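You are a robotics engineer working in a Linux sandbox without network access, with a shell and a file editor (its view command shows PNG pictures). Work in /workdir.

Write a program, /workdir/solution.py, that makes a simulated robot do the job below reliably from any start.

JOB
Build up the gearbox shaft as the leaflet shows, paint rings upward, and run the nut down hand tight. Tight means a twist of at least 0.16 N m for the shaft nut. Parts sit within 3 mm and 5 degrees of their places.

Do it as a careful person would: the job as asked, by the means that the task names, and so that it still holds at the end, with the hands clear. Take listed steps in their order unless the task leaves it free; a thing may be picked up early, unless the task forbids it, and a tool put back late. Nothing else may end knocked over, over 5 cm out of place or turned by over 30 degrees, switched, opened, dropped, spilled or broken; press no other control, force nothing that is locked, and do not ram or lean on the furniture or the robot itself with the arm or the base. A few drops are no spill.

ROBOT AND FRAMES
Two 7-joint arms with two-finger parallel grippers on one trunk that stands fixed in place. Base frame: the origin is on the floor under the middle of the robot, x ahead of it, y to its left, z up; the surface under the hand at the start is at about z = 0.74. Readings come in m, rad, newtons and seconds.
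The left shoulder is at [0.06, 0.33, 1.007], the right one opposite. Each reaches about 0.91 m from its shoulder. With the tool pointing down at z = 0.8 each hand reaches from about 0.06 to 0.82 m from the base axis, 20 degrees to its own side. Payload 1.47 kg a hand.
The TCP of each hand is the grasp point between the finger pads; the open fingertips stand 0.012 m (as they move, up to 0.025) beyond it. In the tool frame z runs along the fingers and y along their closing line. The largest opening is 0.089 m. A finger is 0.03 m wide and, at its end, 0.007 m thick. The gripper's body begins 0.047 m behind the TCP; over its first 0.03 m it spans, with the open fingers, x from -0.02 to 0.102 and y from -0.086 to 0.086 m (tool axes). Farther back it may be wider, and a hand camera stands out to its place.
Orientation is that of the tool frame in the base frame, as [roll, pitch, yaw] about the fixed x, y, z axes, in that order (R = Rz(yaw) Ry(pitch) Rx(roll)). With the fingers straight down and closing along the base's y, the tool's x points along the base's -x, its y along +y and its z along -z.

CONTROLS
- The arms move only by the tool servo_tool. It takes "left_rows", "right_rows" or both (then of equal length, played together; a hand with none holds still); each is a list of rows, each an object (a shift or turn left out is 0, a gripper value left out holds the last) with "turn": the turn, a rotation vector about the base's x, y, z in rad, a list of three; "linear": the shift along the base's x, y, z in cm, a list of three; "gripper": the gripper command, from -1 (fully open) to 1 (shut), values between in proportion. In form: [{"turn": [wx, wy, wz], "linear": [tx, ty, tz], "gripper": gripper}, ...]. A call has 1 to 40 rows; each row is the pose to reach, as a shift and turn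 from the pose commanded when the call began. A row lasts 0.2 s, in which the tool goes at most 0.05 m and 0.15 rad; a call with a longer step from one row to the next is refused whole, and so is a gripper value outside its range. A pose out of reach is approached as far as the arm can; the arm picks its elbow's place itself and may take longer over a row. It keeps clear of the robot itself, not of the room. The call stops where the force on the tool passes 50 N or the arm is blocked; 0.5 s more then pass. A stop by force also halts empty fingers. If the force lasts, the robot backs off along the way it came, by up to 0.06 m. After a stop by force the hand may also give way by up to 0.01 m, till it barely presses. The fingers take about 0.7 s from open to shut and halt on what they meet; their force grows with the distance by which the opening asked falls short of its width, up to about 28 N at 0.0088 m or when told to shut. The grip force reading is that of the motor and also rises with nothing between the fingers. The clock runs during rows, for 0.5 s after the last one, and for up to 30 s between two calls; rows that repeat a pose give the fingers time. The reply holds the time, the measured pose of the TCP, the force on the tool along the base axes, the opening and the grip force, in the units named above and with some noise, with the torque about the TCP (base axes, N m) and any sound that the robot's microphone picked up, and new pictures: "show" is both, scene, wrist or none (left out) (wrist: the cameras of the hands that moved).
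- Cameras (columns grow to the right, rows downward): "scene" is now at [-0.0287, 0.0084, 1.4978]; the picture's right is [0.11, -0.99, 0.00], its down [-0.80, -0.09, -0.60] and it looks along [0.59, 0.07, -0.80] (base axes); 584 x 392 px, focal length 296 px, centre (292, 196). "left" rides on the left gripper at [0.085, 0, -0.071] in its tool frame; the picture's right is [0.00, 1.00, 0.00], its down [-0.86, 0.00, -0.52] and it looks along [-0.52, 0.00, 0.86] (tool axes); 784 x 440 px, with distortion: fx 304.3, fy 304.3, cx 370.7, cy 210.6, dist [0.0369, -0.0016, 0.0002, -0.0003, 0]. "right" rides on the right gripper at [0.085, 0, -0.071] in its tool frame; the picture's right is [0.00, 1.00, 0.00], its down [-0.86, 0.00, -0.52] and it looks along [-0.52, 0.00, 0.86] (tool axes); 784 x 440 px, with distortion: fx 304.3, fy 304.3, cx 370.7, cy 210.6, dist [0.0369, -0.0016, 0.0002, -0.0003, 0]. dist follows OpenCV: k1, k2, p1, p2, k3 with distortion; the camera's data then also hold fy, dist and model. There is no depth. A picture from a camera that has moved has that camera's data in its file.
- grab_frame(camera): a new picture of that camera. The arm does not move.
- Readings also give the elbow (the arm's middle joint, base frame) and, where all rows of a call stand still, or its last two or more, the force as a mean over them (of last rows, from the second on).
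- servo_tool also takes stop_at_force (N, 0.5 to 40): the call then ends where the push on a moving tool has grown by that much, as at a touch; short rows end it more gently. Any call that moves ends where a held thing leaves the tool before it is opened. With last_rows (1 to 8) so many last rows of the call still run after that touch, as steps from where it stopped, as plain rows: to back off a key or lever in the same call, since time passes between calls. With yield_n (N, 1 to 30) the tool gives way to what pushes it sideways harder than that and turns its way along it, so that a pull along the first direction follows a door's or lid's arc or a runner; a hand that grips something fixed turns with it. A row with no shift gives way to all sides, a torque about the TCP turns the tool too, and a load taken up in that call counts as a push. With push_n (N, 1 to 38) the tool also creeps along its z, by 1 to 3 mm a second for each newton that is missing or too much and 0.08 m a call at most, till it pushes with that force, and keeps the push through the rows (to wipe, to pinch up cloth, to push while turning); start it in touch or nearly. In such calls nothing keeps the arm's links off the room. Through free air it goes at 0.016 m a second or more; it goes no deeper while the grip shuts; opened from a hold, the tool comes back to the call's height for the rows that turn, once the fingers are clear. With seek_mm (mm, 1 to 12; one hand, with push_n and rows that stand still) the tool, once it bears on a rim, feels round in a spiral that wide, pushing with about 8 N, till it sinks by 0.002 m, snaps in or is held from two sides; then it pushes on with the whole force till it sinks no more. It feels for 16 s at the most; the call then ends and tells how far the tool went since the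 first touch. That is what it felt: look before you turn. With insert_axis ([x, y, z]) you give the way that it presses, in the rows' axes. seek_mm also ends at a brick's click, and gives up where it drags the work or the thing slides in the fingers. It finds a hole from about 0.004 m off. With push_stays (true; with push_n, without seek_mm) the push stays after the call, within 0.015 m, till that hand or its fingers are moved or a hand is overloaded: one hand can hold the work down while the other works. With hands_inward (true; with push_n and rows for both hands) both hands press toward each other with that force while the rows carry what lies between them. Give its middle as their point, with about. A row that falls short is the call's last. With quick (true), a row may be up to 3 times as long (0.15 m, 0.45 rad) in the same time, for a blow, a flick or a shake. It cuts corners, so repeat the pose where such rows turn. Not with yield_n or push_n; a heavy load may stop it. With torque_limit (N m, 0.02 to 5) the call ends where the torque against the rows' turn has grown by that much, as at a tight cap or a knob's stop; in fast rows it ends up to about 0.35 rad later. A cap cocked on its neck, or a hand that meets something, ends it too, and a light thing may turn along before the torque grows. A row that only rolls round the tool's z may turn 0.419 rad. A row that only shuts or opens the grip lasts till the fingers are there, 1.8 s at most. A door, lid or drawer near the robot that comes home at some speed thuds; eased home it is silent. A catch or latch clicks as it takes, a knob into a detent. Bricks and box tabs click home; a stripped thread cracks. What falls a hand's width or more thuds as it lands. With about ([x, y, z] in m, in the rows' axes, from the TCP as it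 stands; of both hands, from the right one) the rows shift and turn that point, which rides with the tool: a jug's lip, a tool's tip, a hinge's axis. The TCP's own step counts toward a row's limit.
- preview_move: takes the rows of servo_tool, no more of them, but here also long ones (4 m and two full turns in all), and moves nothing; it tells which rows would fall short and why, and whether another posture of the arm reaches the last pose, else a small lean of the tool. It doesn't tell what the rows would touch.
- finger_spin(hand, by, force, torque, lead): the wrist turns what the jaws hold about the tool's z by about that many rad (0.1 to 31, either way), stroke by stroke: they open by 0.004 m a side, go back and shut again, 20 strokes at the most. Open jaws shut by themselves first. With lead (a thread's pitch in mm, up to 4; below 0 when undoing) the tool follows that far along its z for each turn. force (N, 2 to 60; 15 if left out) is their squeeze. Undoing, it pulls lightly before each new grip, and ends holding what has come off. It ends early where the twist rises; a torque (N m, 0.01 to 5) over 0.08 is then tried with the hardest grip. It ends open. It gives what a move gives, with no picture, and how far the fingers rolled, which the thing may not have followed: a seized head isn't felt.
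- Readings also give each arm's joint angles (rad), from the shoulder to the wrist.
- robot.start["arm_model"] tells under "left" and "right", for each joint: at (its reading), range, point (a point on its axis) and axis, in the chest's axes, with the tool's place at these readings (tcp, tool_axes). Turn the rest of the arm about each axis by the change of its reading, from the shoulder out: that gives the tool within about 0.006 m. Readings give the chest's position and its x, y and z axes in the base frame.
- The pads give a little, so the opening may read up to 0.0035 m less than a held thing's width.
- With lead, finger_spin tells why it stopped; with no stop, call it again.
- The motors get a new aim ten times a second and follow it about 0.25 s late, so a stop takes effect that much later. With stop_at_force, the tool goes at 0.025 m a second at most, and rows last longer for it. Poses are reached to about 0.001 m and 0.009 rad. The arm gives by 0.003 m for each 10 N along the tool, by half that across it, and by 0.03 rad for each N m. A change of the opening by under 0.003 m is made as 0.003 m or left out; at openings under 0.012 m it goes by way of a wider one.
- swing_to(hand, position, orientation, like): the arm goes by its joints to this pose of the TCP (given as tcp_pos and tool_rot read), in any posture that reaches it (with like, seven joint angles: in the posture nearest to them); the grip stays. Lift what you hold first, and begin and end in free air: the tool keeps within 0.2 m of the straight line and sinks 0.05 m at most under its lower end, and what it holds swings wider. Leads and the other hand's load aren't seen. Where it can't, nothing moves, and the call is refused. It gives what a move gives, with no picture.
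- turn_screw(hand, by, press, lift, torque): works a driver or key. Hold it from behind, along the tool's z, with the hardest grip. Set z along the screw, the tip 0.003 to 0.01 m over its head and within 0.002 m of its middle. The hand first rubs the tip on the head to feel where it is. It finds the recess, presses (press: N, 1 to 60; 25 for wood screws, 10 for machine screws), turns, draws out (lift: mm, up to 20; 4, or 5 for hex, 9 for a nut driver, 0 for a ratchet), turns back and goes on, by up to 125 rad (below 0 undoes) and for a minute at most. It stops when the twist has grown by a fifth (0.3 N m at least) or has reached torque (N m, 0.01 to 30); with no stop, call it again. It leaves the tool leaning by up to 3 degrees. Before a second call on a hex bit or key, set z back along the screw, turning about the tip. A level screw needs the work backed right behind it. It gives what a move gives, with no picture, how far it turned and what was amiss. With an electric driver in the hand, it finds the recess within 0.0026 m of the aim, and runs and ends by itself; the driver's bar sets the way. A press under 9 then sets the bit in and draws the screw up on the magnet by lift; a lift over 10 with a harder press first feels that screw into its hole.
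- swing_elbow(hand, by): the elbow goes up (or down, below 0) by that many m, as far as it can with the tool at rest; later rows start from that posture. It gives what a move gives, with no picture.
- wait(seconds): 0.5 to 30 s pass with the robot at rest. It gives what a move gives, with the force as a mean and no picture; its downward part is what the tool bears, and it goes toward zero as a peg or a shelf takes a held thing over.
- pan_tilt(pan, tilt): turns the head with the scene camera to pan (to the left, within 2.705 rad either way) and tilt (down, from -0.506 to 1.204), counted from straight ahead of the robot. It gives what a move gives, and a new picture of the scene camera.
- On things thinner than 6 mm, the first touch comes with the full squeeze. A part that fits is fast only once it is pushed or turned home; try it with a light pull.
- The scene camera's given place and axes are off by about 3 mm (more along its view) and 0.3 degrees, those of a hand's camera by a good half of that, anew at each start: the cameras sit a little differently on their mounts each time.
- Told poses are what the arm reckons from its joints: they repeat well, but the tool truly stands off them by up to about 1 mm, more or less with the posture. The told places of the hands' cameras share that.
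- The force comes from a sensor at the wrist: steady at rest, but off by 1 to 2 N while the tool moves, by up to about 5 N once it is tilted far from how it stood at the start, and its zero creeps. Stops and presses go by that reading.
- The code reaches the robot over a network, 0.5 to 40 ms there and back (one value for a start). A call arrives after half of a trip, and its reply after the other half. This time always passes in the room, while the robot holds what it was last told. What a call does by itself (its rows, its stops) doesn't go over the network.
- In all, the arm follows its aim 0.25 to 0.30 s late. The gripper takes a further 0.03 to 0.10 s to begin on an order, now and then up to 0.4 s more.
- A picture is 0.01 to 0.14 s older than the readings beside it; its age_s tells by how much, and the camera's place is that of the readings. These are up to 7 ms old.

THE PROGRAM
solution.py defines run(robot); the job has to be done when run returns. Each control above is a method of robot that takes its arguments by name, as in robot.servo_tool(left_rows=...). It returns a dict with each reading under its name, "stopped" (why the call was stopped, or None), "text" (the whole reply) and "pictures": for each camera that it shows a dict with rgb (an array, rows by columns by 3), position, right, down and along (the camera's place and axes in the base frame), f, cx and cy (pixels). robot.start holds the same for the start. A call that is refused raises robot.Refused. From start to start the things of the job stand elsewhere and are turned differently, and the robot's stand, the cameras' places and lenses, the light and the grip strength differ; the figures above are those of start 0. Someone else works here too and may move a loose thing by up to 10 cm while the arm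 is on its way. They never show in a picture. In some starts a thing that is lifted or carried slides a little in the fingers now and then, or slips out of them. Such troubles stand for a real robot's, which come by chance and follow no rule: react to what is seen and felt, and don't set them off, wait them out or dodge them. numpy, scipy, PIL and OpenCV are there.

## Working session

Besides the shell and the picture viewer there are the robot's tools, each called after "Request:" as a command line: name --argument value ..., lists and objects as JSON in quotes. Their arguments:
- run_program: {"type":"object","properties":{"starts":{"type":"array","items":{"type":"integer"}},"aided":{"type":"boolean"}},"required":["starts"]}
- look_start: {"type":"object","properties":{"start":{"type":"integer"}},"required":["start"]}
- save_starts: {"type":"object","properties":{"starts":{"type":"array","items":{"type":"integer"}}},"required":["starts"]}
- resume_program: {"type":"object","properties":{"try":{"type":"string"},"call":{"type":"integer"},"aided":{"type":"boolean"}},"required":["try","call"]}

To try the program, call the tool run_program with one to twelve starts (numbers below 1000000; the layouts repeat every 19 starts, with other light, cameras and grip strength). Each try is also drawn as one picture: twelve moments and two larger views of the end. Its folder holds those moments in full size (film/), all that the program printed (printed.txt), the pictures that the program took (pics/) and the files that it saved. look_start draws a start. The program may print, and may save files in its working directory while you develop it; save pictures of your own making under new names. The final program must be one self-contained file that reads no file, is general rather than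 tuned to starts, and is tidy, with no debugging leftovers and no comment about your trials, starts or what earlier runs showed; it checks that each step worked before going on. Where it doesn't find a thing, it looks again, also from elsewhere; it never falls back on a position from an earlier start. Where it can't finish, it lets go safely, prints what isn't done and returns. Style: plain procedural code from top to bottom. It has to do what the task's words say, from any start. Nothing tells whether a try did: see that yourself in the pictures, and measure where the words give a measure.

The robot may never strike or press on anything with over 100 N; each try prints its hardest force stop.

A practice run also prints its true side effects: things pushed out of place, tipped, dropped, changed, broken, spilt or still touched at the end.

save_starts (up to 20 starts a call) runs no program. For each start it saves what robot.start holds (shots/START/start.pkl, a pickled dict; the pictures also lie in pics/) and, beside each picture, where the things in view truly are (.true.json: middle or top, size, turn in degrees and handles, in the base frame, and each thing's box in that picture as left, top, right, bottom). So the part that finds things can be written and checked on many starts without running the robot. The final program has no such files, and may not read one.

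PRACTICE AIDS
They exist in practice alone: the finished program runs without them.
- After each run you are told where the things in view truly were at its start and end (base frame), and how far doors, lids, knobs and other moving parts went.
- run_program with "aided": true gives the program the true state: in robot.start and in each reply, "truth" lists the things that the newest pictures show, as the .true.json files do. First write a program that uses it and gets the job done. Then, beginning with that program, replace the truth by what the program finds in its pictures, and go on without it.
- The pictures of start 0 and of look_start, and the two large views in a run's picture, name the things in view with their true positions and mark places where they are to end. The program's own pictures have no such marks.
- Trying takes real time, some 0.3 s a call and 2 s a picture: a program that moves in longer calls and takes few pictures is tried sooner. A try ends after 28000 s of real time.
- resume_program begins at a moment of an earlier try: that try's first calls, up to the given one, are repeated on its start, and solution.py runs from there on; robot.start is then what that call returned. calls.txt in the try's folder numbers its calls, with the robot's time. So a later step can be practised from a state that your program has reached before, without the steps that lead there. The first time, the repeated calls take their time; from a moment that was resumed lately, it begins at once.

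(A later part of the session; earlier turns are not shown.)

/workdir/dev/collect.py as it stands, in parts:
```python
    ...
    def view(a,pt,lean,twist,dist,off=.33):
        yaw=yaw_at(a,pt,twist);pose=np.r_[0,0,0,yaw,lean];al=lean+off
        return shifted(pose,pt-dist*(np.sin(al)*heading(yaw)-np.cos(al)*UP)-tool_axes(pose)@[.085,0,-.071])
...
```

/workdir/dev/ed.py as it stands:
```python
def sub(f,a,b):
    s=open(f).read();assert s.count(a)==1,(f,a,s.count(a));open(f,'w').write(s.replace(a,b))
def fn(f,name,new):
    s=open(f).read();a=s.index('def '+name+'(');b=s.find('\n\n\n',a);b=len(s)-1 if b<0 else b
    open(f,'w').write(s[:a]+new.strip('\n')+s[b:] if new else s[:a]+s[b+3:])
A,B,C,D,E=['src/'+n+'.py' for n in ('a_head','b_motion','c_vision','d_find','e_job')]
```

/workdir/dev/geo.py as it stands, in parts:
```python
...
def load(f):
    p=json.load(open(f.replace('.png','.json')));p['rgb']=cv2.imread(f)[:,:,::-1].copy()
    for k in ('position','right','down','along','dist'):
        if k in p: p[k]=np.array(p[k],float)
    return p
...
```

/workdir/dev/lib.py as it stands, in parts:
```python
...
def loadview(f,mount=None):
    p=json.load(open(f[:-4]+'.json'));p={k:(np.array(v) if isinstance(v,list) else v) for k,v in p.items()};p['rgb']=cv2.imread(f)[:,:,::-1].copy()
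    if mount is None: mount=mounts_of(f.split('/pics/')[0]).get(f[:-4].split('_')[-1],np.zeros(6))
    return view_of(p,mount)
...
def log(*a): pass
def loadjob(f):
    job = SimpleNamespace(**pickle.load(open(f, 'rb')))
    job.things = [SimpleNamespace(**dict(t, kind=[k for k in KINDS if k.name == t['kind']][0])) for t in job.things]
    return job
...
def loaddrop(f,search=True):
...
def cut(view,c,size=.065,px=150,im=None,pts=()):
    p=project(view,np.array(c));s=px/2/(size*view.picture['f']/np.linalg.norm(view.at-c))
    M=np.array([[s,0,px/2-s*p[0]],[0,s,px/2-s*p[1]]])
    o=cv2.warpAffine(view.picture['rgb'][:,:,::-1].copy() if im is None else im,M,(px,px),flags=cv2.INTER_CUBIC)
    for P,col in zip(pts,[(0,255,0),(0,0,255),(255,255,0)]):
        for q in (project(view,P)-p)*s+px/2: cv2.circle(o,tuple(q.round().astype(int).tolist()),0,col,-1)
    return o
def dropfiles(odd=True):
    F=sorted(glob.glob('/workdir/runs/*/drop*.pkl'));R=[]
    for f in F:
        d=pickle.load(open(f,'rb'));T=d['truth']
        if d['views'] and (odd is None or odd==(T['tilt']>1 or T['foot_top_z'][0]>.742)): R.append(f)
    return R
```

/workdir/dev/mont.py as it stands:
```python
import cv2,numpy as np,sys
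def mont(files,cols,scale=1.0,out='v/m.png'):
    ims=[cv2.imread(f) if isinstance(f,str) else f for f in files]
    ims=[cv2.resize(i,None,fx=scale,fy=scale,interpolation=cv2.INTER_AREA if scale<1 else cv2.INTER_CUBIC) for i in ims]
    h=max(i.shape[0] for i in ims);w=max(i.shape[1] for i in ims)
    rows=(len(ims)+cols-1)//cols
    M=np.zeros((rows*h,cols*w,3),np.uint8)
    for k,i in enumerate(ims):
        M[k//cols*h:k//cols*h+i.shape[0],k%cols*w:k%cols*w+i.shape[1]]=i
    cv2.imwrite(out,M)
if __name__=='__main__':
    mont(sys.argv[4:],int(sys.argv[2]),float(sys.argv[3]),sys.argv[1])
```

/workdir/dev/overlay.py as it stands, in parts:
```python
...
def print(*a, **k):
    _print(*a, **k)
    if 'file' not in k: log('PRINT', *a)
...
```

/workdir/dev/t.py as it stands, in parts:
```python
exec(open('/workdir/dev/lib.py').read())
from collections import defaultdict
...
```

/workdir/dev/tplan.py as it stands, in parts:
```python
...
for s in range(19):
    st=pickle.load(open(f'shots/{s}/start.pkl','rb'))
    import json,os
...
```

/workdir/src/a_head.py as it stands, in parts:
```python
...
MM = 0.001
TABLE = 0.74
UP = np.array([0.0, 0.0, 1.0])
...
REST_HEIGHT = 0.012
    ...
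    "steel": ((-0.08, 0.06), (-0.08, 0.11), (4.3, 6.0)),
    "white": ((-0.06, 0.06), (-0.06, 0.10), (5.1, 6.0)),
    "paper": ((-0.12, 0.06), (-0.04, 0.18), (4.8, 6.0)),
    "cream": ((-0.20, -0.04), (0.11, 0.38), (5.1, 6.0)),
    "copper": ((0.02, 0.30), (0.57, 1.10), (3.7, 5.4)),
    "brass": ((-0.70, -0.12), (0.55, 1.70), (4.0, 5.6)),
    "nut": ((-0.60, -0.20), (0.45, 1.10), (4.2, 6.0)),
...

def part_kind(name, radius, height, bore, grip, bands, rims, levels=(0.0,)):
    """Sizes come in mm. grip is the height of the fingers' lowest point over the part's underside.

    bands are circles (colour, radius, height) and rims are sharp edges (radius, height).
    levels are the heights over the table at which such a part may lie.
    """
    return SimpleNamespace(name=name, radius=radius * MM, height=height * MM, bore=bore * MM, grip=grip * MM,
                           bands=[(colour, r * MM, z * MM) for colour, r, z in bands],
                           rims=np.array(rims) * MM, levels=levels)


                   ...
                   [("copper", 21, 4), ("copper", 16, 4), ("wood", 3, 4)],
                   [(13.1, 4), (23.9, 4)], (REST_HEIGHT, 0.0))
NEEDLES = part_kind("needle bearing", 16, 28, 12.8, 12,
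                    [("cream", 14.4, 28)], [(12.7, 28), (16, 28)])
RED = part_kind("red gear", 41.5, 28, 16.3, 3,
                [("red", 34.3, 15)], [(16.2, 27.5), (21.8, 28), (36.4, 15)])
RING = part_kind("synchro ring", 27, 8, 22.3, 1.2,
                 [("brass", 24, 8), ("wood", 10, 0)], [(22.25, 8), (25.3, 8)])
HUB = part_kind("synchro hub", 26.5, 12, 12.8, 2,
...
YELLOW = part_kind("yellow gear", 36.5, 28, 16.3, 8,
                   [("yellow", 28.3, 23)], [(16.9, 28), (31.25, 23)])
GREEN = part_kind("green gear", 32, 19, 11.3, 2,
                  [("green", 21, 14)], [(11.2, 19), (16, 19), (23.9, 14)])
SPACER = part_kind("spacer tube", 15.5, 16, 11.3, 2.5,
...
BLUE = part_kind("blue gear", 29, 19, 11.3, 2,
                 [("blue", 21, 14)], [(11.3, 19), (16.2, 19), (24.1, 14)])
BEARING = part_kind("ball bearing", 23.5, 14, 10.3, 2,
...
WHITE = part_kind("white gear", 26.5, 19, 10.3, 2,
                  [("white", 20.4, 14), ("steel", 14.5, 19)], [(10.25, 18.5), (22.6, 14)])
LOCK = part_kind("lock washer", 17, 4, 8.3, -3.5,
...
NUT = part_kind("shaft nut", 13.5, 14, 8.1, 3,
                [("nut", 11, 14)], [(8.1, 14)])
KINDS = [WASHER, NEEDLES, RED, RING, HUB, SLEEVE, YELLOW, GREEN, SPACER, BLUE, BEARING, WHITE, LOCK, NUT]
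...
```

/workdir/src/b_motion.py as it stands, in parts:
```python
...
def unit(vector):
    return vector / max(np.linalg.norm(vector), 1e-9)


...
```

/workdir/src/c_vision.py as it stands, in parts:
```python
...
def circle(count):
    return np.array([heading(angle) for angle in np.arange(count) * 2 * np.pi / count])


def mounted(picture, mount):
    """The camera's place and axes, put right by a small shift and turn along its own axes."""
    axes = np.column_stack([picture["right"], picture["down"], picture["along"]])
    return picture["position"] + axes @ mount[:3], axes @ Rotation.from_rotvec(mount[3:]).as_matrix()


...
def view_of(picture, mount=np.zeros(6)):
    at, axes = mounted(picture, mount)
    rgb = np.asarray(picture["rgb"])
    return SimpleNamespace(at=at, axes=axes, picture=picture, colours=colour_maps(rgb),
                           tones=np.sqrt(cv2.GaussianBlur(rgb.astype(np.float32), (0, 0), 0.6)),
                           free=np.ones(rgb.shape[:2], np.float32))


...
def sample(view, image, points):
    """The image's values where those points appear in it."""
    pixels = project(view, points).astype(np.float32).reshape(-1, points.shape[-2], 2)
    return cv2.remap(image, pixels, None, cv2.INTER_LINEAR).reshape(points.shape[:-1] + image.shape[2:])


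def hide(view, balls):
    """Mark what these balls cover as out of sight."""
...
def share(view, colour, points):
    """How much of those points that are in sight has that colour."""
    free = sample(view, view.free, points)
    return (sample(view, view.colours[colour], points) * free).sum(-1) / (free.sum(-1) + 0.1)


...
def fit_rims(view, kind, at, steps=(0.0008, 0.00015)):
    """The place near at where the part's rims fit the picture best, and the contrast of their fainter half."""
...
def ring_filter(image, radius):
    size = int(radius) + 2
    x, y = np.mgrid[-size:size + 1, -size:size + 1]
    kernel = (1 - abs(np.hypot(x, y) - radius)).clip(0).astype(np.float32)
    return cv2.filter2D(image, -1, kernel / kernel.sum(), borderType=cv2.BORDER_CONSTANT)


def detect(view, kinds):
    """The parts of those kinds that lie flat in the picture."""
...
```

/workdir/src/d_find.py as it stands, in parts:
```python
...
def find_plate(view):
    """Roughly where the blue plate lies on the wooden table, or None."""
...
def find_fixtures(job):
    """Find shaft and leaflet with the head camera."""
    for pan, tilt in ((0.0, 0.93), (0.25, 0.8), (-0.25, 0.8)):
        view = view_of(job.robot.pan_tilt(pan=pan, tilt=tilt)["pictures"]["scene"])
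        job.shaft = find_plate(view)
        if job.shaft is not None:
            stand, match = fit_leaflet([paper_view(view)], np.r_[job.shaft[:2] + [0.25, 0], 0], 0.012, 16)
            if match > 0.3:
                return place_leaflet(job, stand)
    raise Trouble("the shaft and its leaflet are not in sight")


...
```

```bash
cd /workdir && python3 - <<'E'
exec(open('dev/ed.py').read())
sub(A,'''    "white": ((''','''    "metal": ((-0.08, 0.10), (-0.08, 0.10), (0.0, 6.0)),
    "white": ((''')
sub(A,'''    "cream": ((-0.20, -0.04), (0.11, 0.38), (5.1, 6.0)),
''','''    "cream": ((-0.20, -0.04), (0.11, 0.38), (5.1, 6.0)),
    "sallow": ((-0.70, -0.09), (0.15, 1.70), (3.8, 6.0)),
''')
fn(A,'part_kind','''
def part_kind(name, radius, height, bore, grip, bands, rims, levels=(0.0,), skin="metal", wheel=None):
    """Sizes come in mm. grip is the height of the fingers' lowest point over the part's underside.

    bands are circles (colour, radius, height) and rims are sharp edges (radius, height).
    levels are the heights over the table at which such a part may lie, and skin is its colour all round.
    A gear's wheel gives the heights between which it has its teeth; its first band is its paint ring.
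    """
    low, high = wheel or (0, height)
    return SimpleNamespace(name=name, radius=radius * MM, height=height * MM, bore=bore * MM, grip=grip * MM,
                           bands=[(colour, r * MM, z * MM) for colour, r, z in bands], rims=np.array(rims) * MM,
                           levels=levels, skin=skin, is_gear=bool(wheel),
                           waist=(high + low) / 2 * MM, half=(high - low) / 2 * MM)
''')
s=open(A).read()
for a,b in [("[(13.1, 4), (23.9, 4)], (REST_HEIGHT, 0.0)",', skin="copper"'),("[(12.7, 28), (16, 28)]",', skin="sallow"'),("(36.4, 15)]",", wheel=(0, 15)"),("(25.3, 8)]",', skin="sallow"'),("(31.25, 23)]",", wheel=(11, 23)"),("(23.9, 14)]",", wheel=(0, 14)"),("(24.1, 14)]",", wheel=(0, 14)"),("(22.6, 14)]",", wheel=(0, 14)"),("[(8.1, 14)]",', skin="sallow"')]:
    assert s.count(a)==1,a;s=s.replace(a,a+b)
open(A,'w').write(s)
open(C,'a').write('''

def middle_of(thing):
    """The middle of the part's widest portion."""
    return thing.at + thing.kind.waist * thing.axis


def resting_height(kind, upness):
    """How high the part's middle lies over a flat surface when its axis has that upward component."""
    rim = kind.radius * np.sqrt(np.clip(1 - upness ** 2, 0, 1)) + kind.half * abs(upness)
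    return np.maximum(rim, np.maximum(kind.waist * upness, (kind.waist - kind.height) * upness))


def silhouettes(kind, view, points, middles, axes):
    """For each pose of the part, which of those points it covers in the picture."""
    rays = np.float32((points - view.at) / np.linalg.norm(points - view.at, axis=1)[:, None])
    eye, axes = np.float32(view.at - middles), np.float32(axes)
    height, slope, along = (eye * axes).sum(1)[:, None], axes @ rays.T + 1e-7, eye @ rays.T
    enters, leaves = (-(height + side * np.sign(slope) * kind.half) / slope for side in (1, -1))
    nearest = ((height * slope - along) / (1.00001 - slope ** 2)).clip(enters, leaves)
    first, least, last = ((eye ** 2).sum(1)[:, None] + t * (2 * along + t) - (height + t * slope) ** 2
                          for t in (enters, nearest, leaves))
    return (least < (kind.radius - 0.002 * kind.is_gear) ** 2) & (np.maximum(first, last) > kind.bore ** 2)


def skin_map(view, kind):
    """How much each pixel looks like such a part rather than the table, from 0 to 1."""
    light, wood = np.log(view.tones[..., 1] ** 2 + 8), view.colours["wood"] + 0.001
    light = light - cv2.blur(light * wood, (121, 121)) / cv2.blur(wood, (121, 121))
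    maps = [view.colours[kind.skin], view.colours[kind.bands[0][0]] * kind.is_gear, (light - 0.35) / 0.2,
            (-light - 0.8) / 0.3 * (kind.skin == "metal") - 3 * view.colours["plate"]]
    return np.max(maps, axis=0).clip(0, 1)


def fit_pose(views, kind, near, spread):
    """The middle and axis near that point at which the part best fills its clues in all views, and how well."""
    grid = np.mgrid[-1:1:44j, -1:1:44j].reshape(2, -1).T * (kind.radius + 0.012 + spread)
    windows = [near + grid @ np.linalg.svd([view.at - near])[2][1:] for view in views]
    clues = [sample(view, view.clues, window[None])[0] for view, window in zip(views, windows)]
    chance = np.random.default_rng(0)
    middles, axes = np.tile(near, (50, 1)), np.tile(UP, (50, 1))
    for scale in 0.7 ** np.arange(11):
        noise = chance.normal(0, scale, (2, 700, 3)) * (np.arange(700) >= 50)[:, None]
        middles, axes = np.tile(middles, (14, 1)) + spread * noise[0] / 2, np.tile(axes, (14, 1)) + noise[1]
        axes /= np.linalg.norm(axes, axis=1)[:, None]
        middles[:, 2] = middles[:, 2].clip(TABLE + np.minimum(*resting_height(kind, np.outer([1, -1], axes[:, 2]))) - MM)
        covers = [silhouettes(kind, view, window, middles, axes) for view, window in zip(views, windows)]
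        gains = sum(cover @ clue for cover, clue in zip(covers, clues))
        best = np.argsort(-gains)[:50]
        middles, axes = middles[best], axes[best]
    area = sum(cover[best[0]].sum() for cover in covers)
    return middles[0], axes[0], gains[best[0]] / max(area, 1)
''')
E
cat > dev/tstray.py <<'E'
exec(open('/workdir/dev/lib.py').read())
def clues(job,view,kind):
    known=SimpleNamespace(**dict(vars(view),free=np.ones_like(view.free)))
    for at,r,h in [(t.at,t.kind.radius,t.kind.height) for t in job.things]+job.others: hide(known,[np.r_[at+z*UP,r*.9] for z in (0,h)])
    hide(known,[np.r_[p,.014] for p in job.leaflet])
    view.clues=(skin_map(view,kind)*(1.2+.8*known.free)-1)*view.free
def ring(m,a,r): return m+r*circle(40)[:,:2]@np.linalg.svd([a])[2][1:]
I=[];odd=sys.argv[1]=='1'
for k,f in enumerate(dropfiles(odd)):
    job,kind,T,S,V=loaddrop(f,False);c=np.array(T['centre'])
    job.others=[o for o in job.others if np.linalg.norm(o[0][:2]-c[:2])>.003]
    for v in V: clues(job,v,kind)
    t0=time.time();m,a,q=fit_pose(V,kind,np.r_[c[:2]+[.006,-.005],TABLE+.012],.02)
    print(k,kind.name,T['tilt'],round(np.degrees(np.arccos(abs(a[2])))),((m-c)/MM).round(1),round(q,2),round(time.time()-t0,1))
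    P=[ring(m+s*a*kind.half,a,kind.radius) for s in (np.sign(a[2]),-np.sign(a[2]))]
    ims=[cut(V[0],c,px=130,pts=P)]+[cut(v,c,px=130,im=cv2.cvtColor(((v.clues+1)*127).astype(np.uint8),cv2.COLOR_GRAY2BGR),pts=P) for v in V]
    cv2.putText(ims[0],f"{k} {T['tilt']}",(2,12),0,.45,(255,255,255));I+=ims
mont(I,12)
E
python3 dev/tstray.py 1
```

```text
0 needle bearing 90 86 [-0.1 -1.1  0.9] 0.7 1.0
1 synchro ring 180 1 [-0.4 -0.5  1.5] 0.8 0.6
2 shift sleeve 180 1 [-0.1 -0.8  0.9] 0.69 0.9
3 yellow gear 13 26 [ 2.7 -1.4  6. ] 0.48 0.5
4 green gear 0 7 [-0.2 -0.2  1.6] 0.42 0.7
5 synchro ring 6 7 [-0.2  0.   1.1] 0.76 1.2
6 synchro hub 16 16 [0.3 0.4 0.2] 0.95 0.6
7 shift sleeve 180 1 [-0.7  0.4  1.4] 0.5 0.6
8 synchro ring 6 7 [-0.3 -0.1  1.6] 0.75 1.6
9 needle bearing 90 88 [0.3 0.4 0.7] 0.99 0.5
10 lock washer 68 68 [-0.4  1.   1.6] 0.48 0.7
11 red gear 180 1 [-0.3 -1.8  9.7] 0.85 0.6
12 needle bearing 90 89 [-0.6 -0.2  1.1] 0.96 0.6
13 yellow gear 180 9 [ 0.5 -0.4 -1.7] 0.86 0.5
14 green gear 180 7 [ 0.5 -0.1  7. ] 0.84 0.5
15 shift sleeve 180 3 [-1.3 -0.3  0.8] 0.58 0.5
16 needle bearing 90 89 [-0.1  0.   0.4] 0.96 0.5
17 yellow gear 180 6 [-2.5 -0.1 -1.6] 0.23 0.5
18 lock washer 180 6 [-0.1  0.3  1.5] 0.76 0.7
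19 synchro ring 180 0 [0.  0.4 2.6] 0.63 1.0
20 shift sleeve 171 8 [0.5 0.5 2.1] 0.32 0.7
21 yellow gear 162 24 [-1.8 -2.5 -1.4] 0.88 1.3
22 ball bearing 37 9 [-30.7 -21.1   1.1] 0.88 0.8
23 needle bearing 90 89 [0.5 0.2 0.2] 0.87 0.7
24 synchro hub 171 11 [0.3 1.9 0.1] 0.8 1.0
25 synchro ring 165 14 [0.5 1.4 1.3] 0.48 0.5
26 needle bearing 90 90 [0.1 0.3 0.3] 0.86 1.2
27 lock washer 0 17 [16.3  8.5  8.9] 0.98 1.2
28 synchro ring 7 6 [-0.6 -0.3  1.8] 0.69 0.6
```

View /workdir/v/m.png

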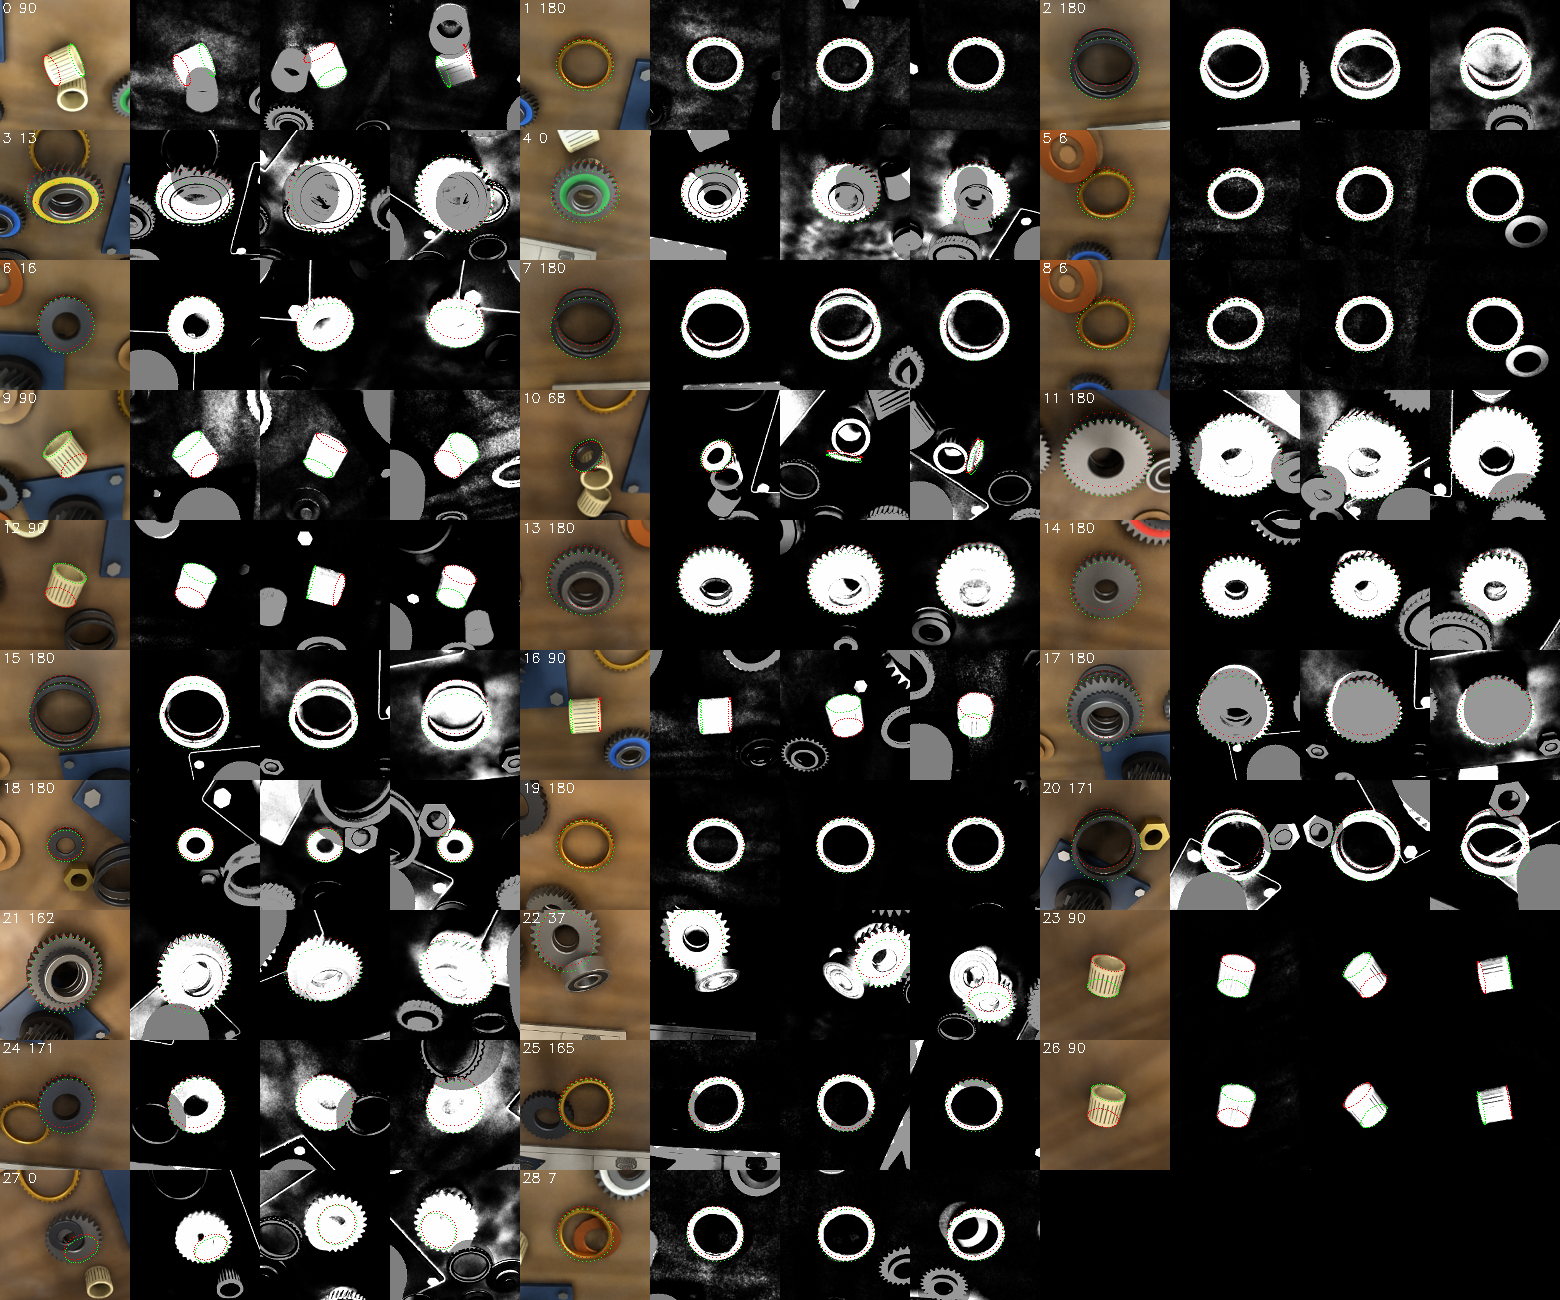

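```bash
cd /workdir && python3 - <<'E'
exec(open('dev/ed.py').read())
sub(C,"(least < (kind.radius - 0.002 * kind.is_gear) ** 2) & (np.maximum(first, last) > kind.bore ** 2)",
"(least < (kind.radius + (-0.0005 if kind.is_gear else 0.0003)) ** 2) & (np.maximum(first, last) > kind.bore ** 2)")
E
cat > dev/tstray2.py <<'E'
exec(open('/workdir/dev/tstray.py').read().split('I=[]')[0])
for k,f in enumerate(dropfiles(True)+dropfiles(False)):
    job,kind,T,S,V=loaddrop(f,False);c=np.array(T['centre'])
    job.others=[o for o in job.others if np.linalg.norm(o[0][:2]-c[:2])>.003]
    for v in V: clues(job,v,kind)
    m,a,q=fit_pose(V,kind,np.r_[c[:2]+[.006,-.005],TABLE+.012],.02);a=a*np.sign(a[2])
    R=[fit_rims(v,kind,np.r_[m[:2],TABLE]) for v in V];P=np.array([r[0] for r in R])
    dis=np.linalg.norm(P-P.mean(0),axis=1).max()/MM
    extra=''
    if kind.is_gear:
        col,r,z=kind.bands[0]
        extra=[round(float(share(v,col,ring(m+kind.half*a,a,r))),2) for v in V]
    flat=T['tilt'] in(0,180) and T['foot_top_z'][0]<.742
    print(kind.name[:9],'FLAT' if flat else 'odd',T['tilt'],round(np.degrees(np.arccos(abs(a[2])))),'dz',round((m[2]-TABLE-kind.waist)/MM,1),'q',round(float(q),2),'dis',round(dis,1),'e',round(np.linalg.norm((P.mean(0)-c)[:2])/MM,1),round(np.linalg.norm((m-c)[:2])/MM,1),extra)
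E
python3 dev/tstray2.py | sort -k1,1 -s | grep -v " 90 "
```

```text
ball bear odd 37 13 dz 12.3 q 0.89 dis 1.2 e 39.3 36.8 
ball bear FLAT 0 22 dz 7.2 q 0.63 dis 0.3 e 0.7 0.7 
blue gear FLAT 0 11 dz 4.3 q 0.65 dis 0.5 e 0.5 1.1 [0.81, 0.79, 1.0]
blue gear FLAT 0 8 dz 2.9 q 0.64 dis 0.3 e 0.2 0.5 [1.0, 0.98, 1.0]
blue gear FLAT 0 7 dz 2.4 q 0.64 dis 0.2 e 0.1 0.3 [1.0, 0.98, 1.0]
green gea odd 0 15 dz 32.0 q 0.38 dis 4.2 e 2.1 0.2 [0.79, 0.54, 0.63]
green gea FLAT 180 12 dz 6.9 q 0.77 dis 0.3 e 0.2 1.8 [0.0, 0.0, 0.0]
green gea FLAT 0 7 dz 3.1 q 0.69 dis 0.4 e 1.2 1.9 [1.0, 0.99, 0.87]
green gea FLAT 0 6 dz 2.4 q 0.81 dis 0.8 e 0.8 0.9 [1.0, 1.0, 0.79]
lock wash odd 68 69 dz 14.7 q 0.47 dis 3.6 e 3.0 1.4 
lock wash FLAT 180 6 dz 1.5 q 0.72 dis 0.3 e 0.9 0.4 
lock wash odd 0 17 dz 28.3 q 0.98 dis 2.6 e 15.1 17.4 
needle be FLAT 0 1 dz 1.1 q 0.94 dis 0.5 e 0.3 0.6 
needle be FLAT 0 1 dz 2.0 q 0.89 dis 0.7 e 0.3 0.3 
red gear FLAT 180 5 dz 13.5 q 0.82 dis 0.6 e 0.2 0.9 [0.0, 0.0, 0.0]
red gear FLAT 0 4 dz 1.6 q 0.82 dis 0.2 e 1.7 2.0 [1.0, 0.99, 1.0]
red gear FLAT 0 5 dz 2.8 q 0.76 dis 0.5 e 0.1 1.6 [0.87, 0.84, 0.81]
shift sle FLAT 180 1 dz 1.3 q 0.65 dis 0.6 e 0.6 0.4 
shift sle FLAT 180 4 dz 1.4 q 0.46 dis 0.7 e 0.7 0.4 
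shift sle FLAT 180 3 dz 1.3 q 0.55 dis 0.3 e 1.4 1.8 
shift sle odd 171 10 dz 6.6 q 0.3 dis 2.5 e 0.6 0.5 
shift sle FLAT 0 4 dz 1.8 q 0.52 dis 0.5 e 0.3 0.6 
shift sle FLAT 0 2 dz 0.4 q 0.61 dis 0.2 e 0.2 0.2 
spacer tu FLAT 0 40 dz 7.0 q 0.31 dis 0.3 e 0.6 1.6 
spacer tu FLAT 0 36 dz 7.3 q 0.32 dis 0.4 e 0.3 1.9 
synchro r FLAT 180 2 dz 1.3 q 0.72 dis 2.1 e 0.4 0.6 
synchro r odd 6 6 dz 3.5 q 0.71 dis 1.8 e 0.6 0.3 
synchro h odd 16 17 dz 7.0 q 0.93 dis 2.4 e 2.5 0.4 
synchro r odd 6 7 dz 4.0 q 0.72 dis 1.8 e 0.8 0.5 
synchro r FLAT 180 1 dz 2.2 q 0.57 dis 1.0 e 0.8 0.5 
synchro h odd 171 11 dz 4.7 q 0.78 dis 1.2 e 1.6 1.7 
synchro r odd 165 14 dz 8.0 q 0.44 dis 2.5 e 1.9 1.4 
synchro r odd 7 8 dz 4.5 q 0.65 dis 0.8 e 0.9 0.9 
synchro r FLAT 0 2 dz 1.1 q 0.71 dis 0.2 e 0.9 1.2 
synchro r FLAT 0 2 dz 1.2 q 0.69 dis 0.3 e 1.2 1.0 
synchro h FLAT 0 3 dz 0.2 q 0.86 dis 0.7 e 0.1 0.8 
synchro r FLAT 0 3 dz 2.0 q 0.5 dis 0.3 e 0.8 0.5 
synchro r FLAT 0 3 dz 0.4 q 0.57 dis 0.5 e 1.0 0.7 
synchro h FLAT 0 3 dz 1.3 q 0.89 dis 0.8 e 1.4 1.2 
synchro r FLAT 0 1 dz 0.7 q 0.74 dis 0.6 e 1.2 1.0 
synchro r FLAT 0 4 dz 1.9 q 0.56 dis 0.6 e 0.7 0.4 
synchro h FLAT 0 5 dz 1.6 q 0.82 dis 0.8 e 0.5 0.9 
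synchro r FLAT 0 5 dz 1.6 q 0.58 dis 0.1 e 1.5 1.3 
synchro r FLAT 0 2 dz 1.6 q 0.56 dis 0.8 e 0.3 0.3 
synchro r FLAT 0 2 dz 2.3 q 0.58 dis 0.5 e 0.9 0.7 
synchro r FLAT 0 1 dz 2.3 q 0.56 dis 1.2 e 1.0 0.4 
synchro r FLAT 0 1 dz -0.4 q 0.45 dis 0.6 e 0.6 0.9 
synchro h FLAT 0 3 dz 1.2 q 0.92 dis 0.3 e 0.4 0.2 
thrust wa FLAT 0 3 dz 0.2 q 0.33 dis 0.7 e 0.7 0.5 
thrust wa FLAT 0 3 dz 0.6 q 0.32 dis 0.3 e 0.8 0.6 
thrust wa FLAT 0 1 dz -0.2 q 0.67 dis 0.5 e 0.5 0.7 
thrust wa FLAT 0 4 dz 1.6 q 0.66 dis 0.5 e 0.6 0.4 
thrust wa FLAT 0 7 dz 1.9 q 0.43 dis 1.0 e 1.3 1.0 
thrust wa FLAT 0 2 dz 0.6 q 0.64 dis 0.4 e 0.5 1.0 
thrust wa FLAT 0 2 dz 0.3 q 0.69 dis 0.4 e 0.3 0.6 
white gea FLAT 0 13 dz 4.8 q 0.72 dis 0.8 e 0.3 1.6 [0.48, 0.56, 1.0]
white gea FLAT 0 13 dz 4.7 q 0.68 dis 0.3 e 0.6 0.6 [0.67, 0.63, 0.88]
white gea FLAT 0 17 dz 6.4 q 0.66 dis 0.6 e 0.7 1.3 [0.5, 0.76, 0.93]
white gea FLAT 0 16 dz 5.9 q 0.68 dis 0.8 e 1.1 1.2 [0.58, 0.89, 0.99]
yellow ge odd 13 26 dz 6.4 q 0.45 dis 1.4 e 2.4 1.5 [0.53, 0.99, 0.76]
yellow ge FLAT 180 12 dz -4.4 q 0.79 dis 1.6 e 0.2 1.3 [0.0, 0.0, 0.0]
yellow ge odd 180 9 dz 13.7 q 0.22 dis 3.7 e 4.0 3.6 [0.0, 0.0, 0.0]
yellow ge odd 162 22 dz 1.4 q 0.83 dis 4.4 e 2.2 2.2 [0.0, 0.0, 0.0]
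```

```bash
cd /workdir && python3 - <<'E'
exec(open('dev/ed.py').read())
sub(C,"""    return (least < (kind.radius + (-0.0005 if kind.is_gear else 0.0003)) ** 2) & (np.maximum(first, last) > kind.bore ** 2)""",
"""    outer, inner = (kind.radius - GR * kind.is_gear + 0.0003) ** 2, kind.bore ** 2
    face = (first < outer) & (first > inner)
    return face, (least < outer) & (np.maximum(first, last) > inner) & ~face""")
sub(C,"""        gains = sum(cover @ clue for cover, clue in zip(covers, clues))""","""        gains = sum(face @ clue + wall @ (WW * clue.clip(WL) if kind.skin == "metal" else clue) for (face, wall), clue in zip(covers, clues))""")
sub(C,"sum(cover[best[0]].sum() for cover in covers)","sum(face[best[0]].sum() + wall[best[0]].sum() for face, wall in covers)")
E
cat > dev/tstray3.py <<'E'
exec(open('/workdir/dev/tstray.py').read().split('I=[]')[0])
PAR=eval(sys.argv[1]);R=[]
for k,f in enumerate(dropfiles(True)+dropfiles(False)):
    if k in (22,27): continue
    if KN[pickle.load(open(f,'rb'))['kind']].skin!='metal': continue
    job,kind,T,S,V=loaddrop(f,False);c=np.array(T['centre'])
    job.others=[o for o in job.others if np.linalg.norm(o[0][:2]-c[:2])>.003]
    for v in V: clues(job,v,kind)
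    row=[]
    for GR,WW,WL in PAR:
        m,a,q=fit_pose(V,kind,np.r_[c[:2]+[.006,-.005],TABLE+.012],.02)
        t=T['tilt'];row.append((np.degrees(np.arccos(abs(a[2])))-min(t,180-t),(m[2]-c[2]-(kind.waist-kind.height/2)*np.cos(np.radians(t)))/MM,q))
    R.append(row);print(kind.name[:9].ljust(9),str(t).ljust(3),' | '.join('%3.0f %4.1f %.2f'%r for r in row))
print(np.abs(R).mean(0).ravel())
E
python3 dev/tstray3.py "[(.0025,1,-.2),(.0025,.3,-.3),(.0015,.3,-.3),(.0025,.1,0)]" | sort
```

```text
[7.14 2.33 0.72 3.14 1.17 0.64 2.7  0.88 0.63 3.05 1.04 0.62]
ball bear 0     2  0.6 0.72 |   2 -0.3 0.72 |   2 -0.3 0.72 |   2 -0.0 0.72
blue gear 0     4  4.5 0.75 |   3  1.2 0.68 |   1  0.1 0.67 |   1  0.2 0.67
blue gear 0     6  2.5 0.76 |   5  1.9 0.68 |   3  0.8 0.67 |   2  1.1 0.67
blue gear 0     6  2.9 0.75 |   3  1.5 0.68 |   2  0.6 0.66 |   2  0.4 0.67
green gea 0     3  4.2 0.84 |   7  3.3 0.74 |   5  2.5 0.74 |   7  3.1 0.72
green gea 0     4  3.8 0.44 |   6  2.4 0.41 |   7  1.0 0.41 |  11  1.6 0.41
green gea 0     5  4.1 0.77 |   4  2.3 0.71 |   5  2.0 0.69 |   3  1.2 0.71
green gea 180   2  3.1 0.87 |   5  2.3 0.82 |   2  1.1 0.81 |   3  2.6 0.81
lock wash 180   2  0.4 0.74 |   2  0.2 0.74 |   2  0.2 0.74 |   4  0.1 0.74
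lock wash 68   -0  1.6 0.52 |   0  0.1 0.46 |   0  0.1 0.46 |   1 -0.4 0.46
red gear  0     4  3.0 0.88 |   4  3.1 0.80 |   1  2.2 0.79 |   4  3.4 0.78
red gear  0     5  3.5 0.82 |   6  3.2 0.76 |   4  1.9 0.75 |   4  2.0 0.75
red gear  180   3  2.8 0.87 |   5  2.3 0.81 |   3  1.2 0.81 |   5  2.6 0.80
shift sle 0     2  0.1 0.63 |   0 -0.1 0.43 |   0 -0.1 0.43 |   0 -0.0 0.39
shift sle 0     2  0.1 0.69 |   0 -0.2 0.47 |   0 -0.2 0.47 |   1 -0.5 0.42
shift sle 171   0  0.8 0.46 |   0 -0.9 0.33 |   0 -0.9 0.33 |   0 -1.0 0.32
shift sle 180   1  0.5 0.61 |   0 -0.8 0.47 |   0 -0.8 0.47 |   1 -0.4 0.44
shift sle 180   2  0.4 0.73 |   1 -0.3 0.48 |   1 -0.3 0.48 |   1 -0.2 0.41
shift sle 180   3  0.7 0.66 |   0 -0.3 0.45 |   0 -0.3 0.45 |   0 -0.8 0.41
spacer tu 0    37  6.7 0.37 |   6  0.6 0.31 |   6  0.6 0.31 |   5  0.4 0.32
spacer tu 0    79  7.7 0.37 |   2 -0.2 0.37 |   2 -0.2 0.37 |   2 -0.5 0.39
synchro h 0     1  0.2 0.88 |   1 -0.1 0.80 |   1 -0.1 0.80 |   2 -0.2 0.77
synchro h 0     4  0.7 0.93 |   2  0.1 0.71 |   2  0.1 0.71 |   3  0.3 0.67
synchro h 0     4  0.8 0.86 |   3  0.2 0.80 |   3  0.2 0.80 |   2  0.1 0.78
synchro h 0     4  1.3 0.89 |   2  0.1 0.81 |   2  0.1 0.81 |   1 -0.5 0.80
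synchro h 16   -1 -0.2 0.94 |  -9 -2.8 0.83 |  -9 -2.8 0.83 |  -9 -2.5 0.80
synchro h 171  -1  0.5 0.79 |  -1  0.0 0.72 |  -1  0.0 0.72 |  -1 -0.6 0.71
white gea 0     3  3.1 0.81 |   3  0.8 0.73 |   2  1.2 0.71 |   3  0.8 0.72
white gea 0     7  2.8 0.83 |   3  1.1 0.75 |   5  1.9 0.70 |   4  1.3 0.74
white gea 0    11  4.7 0.84 |   5  1.6 0.76 |   3  1.0 0.75 |   3  1.2 0.75
white gea 0    13  5.2 0.85 |   3  2.2 0.77 |   3  1.0 0.73 |   5  2.0 0.76
yellow ge 13    7  3.0 0.48 |   8  2.1 0.43 |   4  1.5 0.42 |   6  2.6 0.42
yellow ge 162   5  1.2 0.89 |  -0 -0.7 0.78 |  -1 -2.1 0.78 |  -3 -0.0 0.75
yellow ge 180   8  1.7 0.24 |   3  1.1 0.21 |   4 -0.9 0.21 |   3  1.3 0.21
yellow ge 180  10  2.0 0.87 |   5  0.8 0.80 |   5 -0.4 0.78 |   5  0.3 0.78
```

```bash
cd /workdir && python3 - <<'E'
exec(open('dev/ed.py').read())
sub(C,"(kind.radius - GR * kind.is_gear + 0.0003) ** 2","(kind.radius + (-0.001 if kind.is_gear else 0.0002)) ** 2")
sub(C,"""        gains = sum(face @ clue + wall @ (WW * clue.clip(WL) if kind.skin == "metal" else clue) for (face, wall), clue in zip(covers, clues))""",
"""        gains = sum(face @ clue + wall @ (0.3 * clue.clip(-0.3) if kind.skin == "metal" else clue)
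                    for (face, wall), clue in zip(covers, clues))""")
sub(C,'''    """The middle and axis near that point at which the part best fills its clues in all views, and how well."""''','''    """The middle and axis near that point at which the part best fills the views' clues, and how well.

    Walls of metal mirror the table, so they count for little.
    """''')
sub(C,"which of those points it covers in the picture.","which of those points its face covers in the picture, and which its walls.")
E
cat > dev/t.py <<'E'
exec(open('/workdir/dev/tstray.py').read().split('I=[]')[0])
def show(kind,V,m,a,tag):
    a=a*np.sign(a[2]);col,r,z=kind.bands[0];o=[]
    for v in V:
        P=np.array([ring(m+kind.half*a,a,x) for x in np.linspace(kind.bore+.003,r,6)])
        L=sample(v,v.tones,P)[...,1]
        o.append('%.2f/%.1f/%.1f/%.1f'%(share(v,col,P[-1]),np.median(np.ptp(L,axis=0)),np.median(L[-1]-L.min(0)),np.median(L[-1])))
    print(kind.name,tag,*o)
for k,f in enumerate(dropfiles(None)):
    d=pickle.load(open(f,'rb'))
    if not(d['kind']=='white gear' or d['kind'] in('green gear',) ): continue
    job,kind,T,S,V=loaddrop(f,False);c=np.array(T['centre'])
    for v in V: clues(job,v,kind)
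    m,a,q=fit_pose(V,kind,np.r_[c[:2]+[.006,-.005],TABLE+.012],.02);show(kind,V,m,a,T['tilt'])
job=loadjob('runs/024_start10/job574.pkl');job.others=[];job.things=[t for t in job.things if t.kind is not WHITE]
V=[loadview(f'runs/024_start10/pics/{n}_left.png') for n in (648,651,654,658)]
for view in V:
    hide(view, [np.r_[job.shaft + z * UP, 0.035] for z in np.arange(0.02, 0.24, 0.01)]);clues(job,view,WHITE)
near=[t for t in detect(loadview('runs/024_start10/pics/651_left.png'),[WHITE])][0].at
m,a,q=fit_pose(V,WHITE,near+.012*UP,.02);print(m,a,q);show(WHITE,V,m,a,'flipped')
E
python3 dev/t.py
```

```text
green gear 0 0.95/3.2/3.1/12.8 0.99/4.8/4.4/14.0 0.97/4.1/3.8/15.3
white gear 0 0.87/5.7/5.7/14.1 1.00/5.3/5.3/14.2 1.00/5.4/5.4/13.8
white gear 0 0.98/5.9/5.9/15.1 1.00/5.2/5.2/14.5 1.00/3.9/3.9/14.5
green gear 180 0.00/0.3/0.1/9.1 0.00/0.2/0.2/13.0 0.00/0.1/0.0/14.8
white gear 0 0.89/6.6/6.6/15.4 0.98/5.9/5.8/15.9 1.00/4.4/4.3/15.5
green gear 0 1.00/3.8/3.8/11.9 1.00/3.9/3.1/14.4 0.98/4.7/4.4/13.5
white gear 0 0.81/6.3/6.3/15.9 0.93/5.6/5.4/15.9 1.00/4.6/4.6/16.0
green gear 0 1.00/3.0/3.0/11.9 1.00/3.1/2.7/11.7 1.00/4.0/2.5/13.0Traceback (most recent call last):
  File "/workdir/dev/t.py", line 19, in <module>
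    near=[t for t in detect(loadview('runs/024_start10/pics/651_left.png'),[WHITE])][0].at
         ~~~~~~~~~~~~~~~~~~~~~~~~~~~~~~~~~~~~~~~~~~~~~~~~~~~~~~~~~~~~~~~~~~~~~~~~~~~^^^
IndexError: list index out of range
```

```bash
cd /workdir && cat >> src/c_vision.py <<'E'


def paint_vote(view, kind, middle, axis):
    """Above 0 where the picture speaks for the gear's paint ring facing along axis, below 0 where against."""
    facing = axis @ unit(view.at - middle)
    colour, radius, _ = kind.bands[0]
    spokes = circle(36)[:, :2] @ across(axis)
    rings = middle + np.sign(facing) * kind.half * axis + np.linspace(kind.bore + 0.003, radius, 6)[:, None, None] * spokes
    stands_out = np.median(np.ptp(sample(view, view.tones, rings), axis=0).max(1)) > 1.5
    return facing * (stands_out * share(view, colour, rings[-1]) - 0.25)


def unexplained(view, kind, centre):
    """Points on the table round centre where the view's clues fit a lone part of that kind, the likeliest first."""
    cell = 0.002
    x, y = np.mgrid[-0.3:0.5:cell, -0.68:0.68:cell]
    points = centre + np.dstack([x, y, np.full_like(x, 0.012)])
    clues, size = sample(view, view.clues, points).clip(0), int(2 * kind.radius / cell)
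    ground = sample(view, np.maximum(view.colours["wood"], view.colours["plate"]), points)
    outside = (kind.radius + 0.012) / cell
    likely = (cv2.blur(clues, (size, size)) - 1.5 * ring_filter(clues, outside)) * (ring_filter(ground, outside) > 0.3)
    peaks = np.argwhere((likely > LK) & (likely == cv2.dilate(likely, np.ones((size, size)))))
    peaks = sorted(map(tuple, peaks), key=lambda peak: -likely[peak])[:4]
    return [(*fit_pose([view], kind, points[peak], 0.015), likely[peak]) for peak in peaks]
E
python3 - <<'E'
exec(open('dev/ed.py').read())
sub(C,'''def mounted(''','''def across(axis):
    """Two directions square to that one and to each other."""
    return np.linalg.svd([axis])[2][1:]


def mounted(''')
sub(C,"np.linalg.svd([view.at - near])[2][1:]","across(view.at - near)")
E
cat > dev/t.py <<'E'
exec(open('/workdir/dev/tstray.py').read().split('I=[]')[0])
LK=.05;out=[]
for k,f in enumerate(dropfiles(True)+dropfiles(False)):
    job,kind,T,S,V=loaddrop(f);c=np.array(T['centre']);v=S[-1]
    job.others=[o for o in job.others if np.linalg.norm(o[0][:2]-c[:2])>.003]
    for t in pickle.load(open(f,'rb'))['search'][-1]['truth']:
        if t['name'] in NAME and np.linalg.norm(t['centre']-c)>.002: job.others.append((np.r_[t['centre'][:2],TABLE],NAME[t['name']].radius,t['foot_top_z'][1]-TABLE))
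    clues(job,v,kind);vis=sample(v,v.free,c+kind.radius*circle(12)).mean()
    out.append(f'{k} {kind.name[:9]} '+('' if vis>.9 else 'v%.1f '%vis)+' '.join(('*' if np.linalg.norm(m-c)<.02 else str(((m-job.shaft)[:2]*100).round().astype(int)))+'%.0f/%.0f'%(l*100,q*100) for m,a,q,l in unexplained(v,kind,job.shaft) if q>.1))
print(' | '.join(out))
E
python3 dev/t.py
```

```text
0 needle be [ 3 13]69/82 [  0 -60]39/35 [-26 -21]36/32 [-24 -38]27/25 | 1 synchro r *33/90 [29 58]24/100 [37 59]21/98 [ 5 11]12/19 | 2 shift sle *41/50 [ 48 -34]38/36 [50 32]30/25 [ 31 -59]23/41 | 3 yellow ge *41/34 [-19  33]21/17 [-8 21]18/17 | 4 green gea [-27 -18]69/98 [-28 -33]64/96 [-29  28]60/98 [-27 -29]57/98 | 5 synchro r *33/90 [ 48 -28]26/40 [35 57]25/97 [39 61]21/100 | 6 synchro h *69/88 [ 46 -48]57/51 [ 46 -59]44/48 [46 40]25/21 | 7 shift sle *31/34 [ 38 -58]23/41 [ 48 -31]21/23 [47 49]17/22 | 8 synchro r v0.0 [49 51]42/86 [11 59]24/100 [-5 35]17/11 [-5 35]17/10 | 9 needle be [-1  9]94/94 [46 49]48/57 [ 2 14]33/31 [ 6 58]30/94 | 10 lock wash [ 30 -57]38/97 [ 43 -64]29/100 [47 53]27/80 [44 44]23/84 | 11 red gear *64/80 [47 27]51/71 [47 51]50/55 [44 49]50/48 | 12 needle be *90/92 [-19 -11]64/46 [-15  45]40/42 [-7 58]39/99 | 13 yellow ge *67/81 [47 54]65/46 [45 23]40/37 [ 46 -52]37/75 | 14 green gea *67/82 [46 33]59/93 [45 17]54/56 [45 25]48/85 | 15 shift sle [ 44 -42]40/17 [ 36 -38]38/20 *27/60 [ 18 -59]22/42 | 16 needle be *99/92 [48  7]56/45 [ 43 -41]45/30 [39 15]31/38 | 17 yellow ge v0.4 [ 45 -58]59/23 [ 47 -31]30/21 [ 48 -48]24/13 [45 24]22/30 | 18 lock wash [ 48 -34]75/98 *47/74 *47/73 *47/73 | 19 synchro r *31/86 [39 62]24/100 [25 59]23/100 [40 63]18/100 | 20 shift sle [-25  -1]40/53 [-24  -2]40/52 *19/47 | 21 yellow ge *72/80 [ 48 -34]63/79 [ 42 -30]27/54 [ 32 -58]22/80 | 22 ball bear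 [45 36]57/87 [46 32]51/92 *26/23 [41 35]22/73 | 23 needle be [ 47 -43]65/94 *63/88 [47 29]53/41 [ 47 -35]50/30 | 24 synchro h v0.8 *68/71 [-29 -19]33/95 [-22   8]30/98 [-24   7]28/95 | 25 synchro r [-18  -7]62/84 *25/77 [ 33 -42]25/35 [ 33 -41]25/34 | 26 needle be v0.0 [17 59]29/94 [50 18]16/15 [ 23 -25]15/25 [ 9 12]15/15 | 27 lock wash [-26  -4]37/99 [-5 -5]32/39 [-22  -8]32/99 [21 12]24/39 | 28 synchro r *22/63 [18 59]22/98 [50 28]14/19 | 29 thrust wa *51/87 *51/84 *51/85 *51/84 | 30 red gear *64/74 [ 48 -46]20/23 [ 2 40]15/12 [ 2 40]15/12 | 31 synchro r *35/92 [10 58]27/100 [23 17]11/18 | 32 thrust wa *51/91 *51/91 [45 22]26/22 [43 11]10/25 | 33 thrust wa *53/91 *53/90 [ 40 -33]44/68 [ 44 -36]25/50 | 34 needle be [ 16 -37]67/93 [ 42 -27]36/31 [ 48 -29]35/39 [ 51 -32]15/68 | 35 synchro r *35/90 [22 58]26/100 [46 29]20/68 | 36 thrust wa *62/95 [47 28]56/68 [42 26]22/65 [40 26]17/38 | 37 needle be *68/84 [-18  57]35/90 [-20  61]33/86 | 38 ball bear *64/79 [45 38]40/70 [47 42]39/61 [45 25]38/77 | 39 white gea *67/86 [46 38]54/76 [46 49]49/66 [49 42]44/71 | 40 synchro h *59/77 [47 50]50/75 [44 40]39/43 [46 48]38/79 | 41 blue gear *49/72 [ 46 -47]45/85 [ 45 -44]44/82 [38 39]27/16 | 42 white gea *61/81 [46 50]42/70 [46 15]41/55 [49 42]40/78 | 43 blue gear *53/71 *53/72 [ 46 -48]47/84 [ 45 -48]41/84 | 44 red gear [48 52]59/44 *55/65 *55/62 [46 30]48/68 | 45 shift sle [-28  25]58/50 [-27  12]43/52 [-26   4]42/52 [-26   1]40/52 | 46 synchro r *32/86 [43 17]25/28 [27 57]24/99 [ 45 -26]11/28 | 47 spacer tu [44 15]60/58 [45 39]41/62 [ 14 -57]40/65 [46 53]37/50 | 48 blue gear *53/71 *53/73 [ 45 -45]42/79 [ 45 -47]41/85 | 49 synchro r *33/88 [20 58]25/99 [39 62]19/100 [ 45 -39]16/63 | 50 synchro h *63/82 [ 49 -45]42/42 [ 47 -43]32/43 [48 18]30/12 | 51 synchro r v0.0 [-19  59]59/77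 [  6 -12]9/19 [16  3]8/12 | 52 synchro r [46 37]67/97 *32/88 [38 63]31/100 [ 49 -39]29/84 | 53 synchro h [46 30]59/80 [46 30]55/80 [ 47 -49]55/58 *54/74 | 54 synchro r [ 48 -39]71/98 *34/78 [45 36]29/38 [ 41 -35]28/75 | 55 synchro r [47 44]80/97 *32/87 [41 41]31/77 [ 9 59]25/100 | 56 white gea *65/77 [46 49]53/71 [ 46 -31]36/60 [47 64]33/29 | 57 synchro r *34/87 [ 49 -33]28/98 [42 36]23/50 [ 20 -18]17/25 | 58 synchro r *32/87 [39 62]24/99 [23 58]24/100 [50 27]18/21 | 59 thrust wa *57/96 [47 37]28/58 [43 32]27/33 [36 28]26/32 | 60 green gea [46 51]59/67 *42/55 [ 44 -32]40/23 [ 10 -13]35/23 | 61 white gea *61/74 [ 46 -27]50/26 [ 42 -38]40/44 [41 44]35/53 | 62 thrust wa *53/89 *53/90 *53/92 *53/89 | 63 synchro r [39 61]37/99 *29/78 [36 57]24/100 | 64 synchro h *74/78 [-5 26]24/19 [-6 18]22/19 [ 22 -24]20/23 | 65 shift sle [-26  -4]61/39 *43/41 [-1 -3]19/15 *16/35 | 66 thrust wa *53/90 *53/91 [20 13]12/18 [-9  0]10/13 | 67 green gea v0.8 [ 3 35]71/64 [-12  38]38/34 [-23   4]37/96 [-24   2]26/99 | 68 spacer tu [-28   8]77/67 [-27  44]52/63 [-26  63]46/66 [-10 -18]41/19
```

```bash
cd /workdir && cat > dev/t2.py <<'E'
exec(open('/workdir/dev/lib.py').read())
I=[]
for s in range(19):
    st=pickle.load(open(f'shots/{s}/start.pkl','rb'));v=view_of(st['pictures']['scene']);c=find_plate(v)
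    x,y=np.mgrid[.6:-.4:-.005,.8:-.8:-.005];im=(sample(v,v.tones,c+np.dstack([x,y,0*x]))**2*1.5).clip(0,255).astype(np.uint8)[:,:,::-1].copy()
    cv2.rectangle(im,(40,40),(280,170),(0,255,0));cv2.putText(im,f'{s} {c[0]:.2f} {c[1]:.2f}',(2,12),0,.45,(255,255,255));I.append(im)
mont(I,5)
E
python3 dev/t2.py
```

```text
(no output)
```

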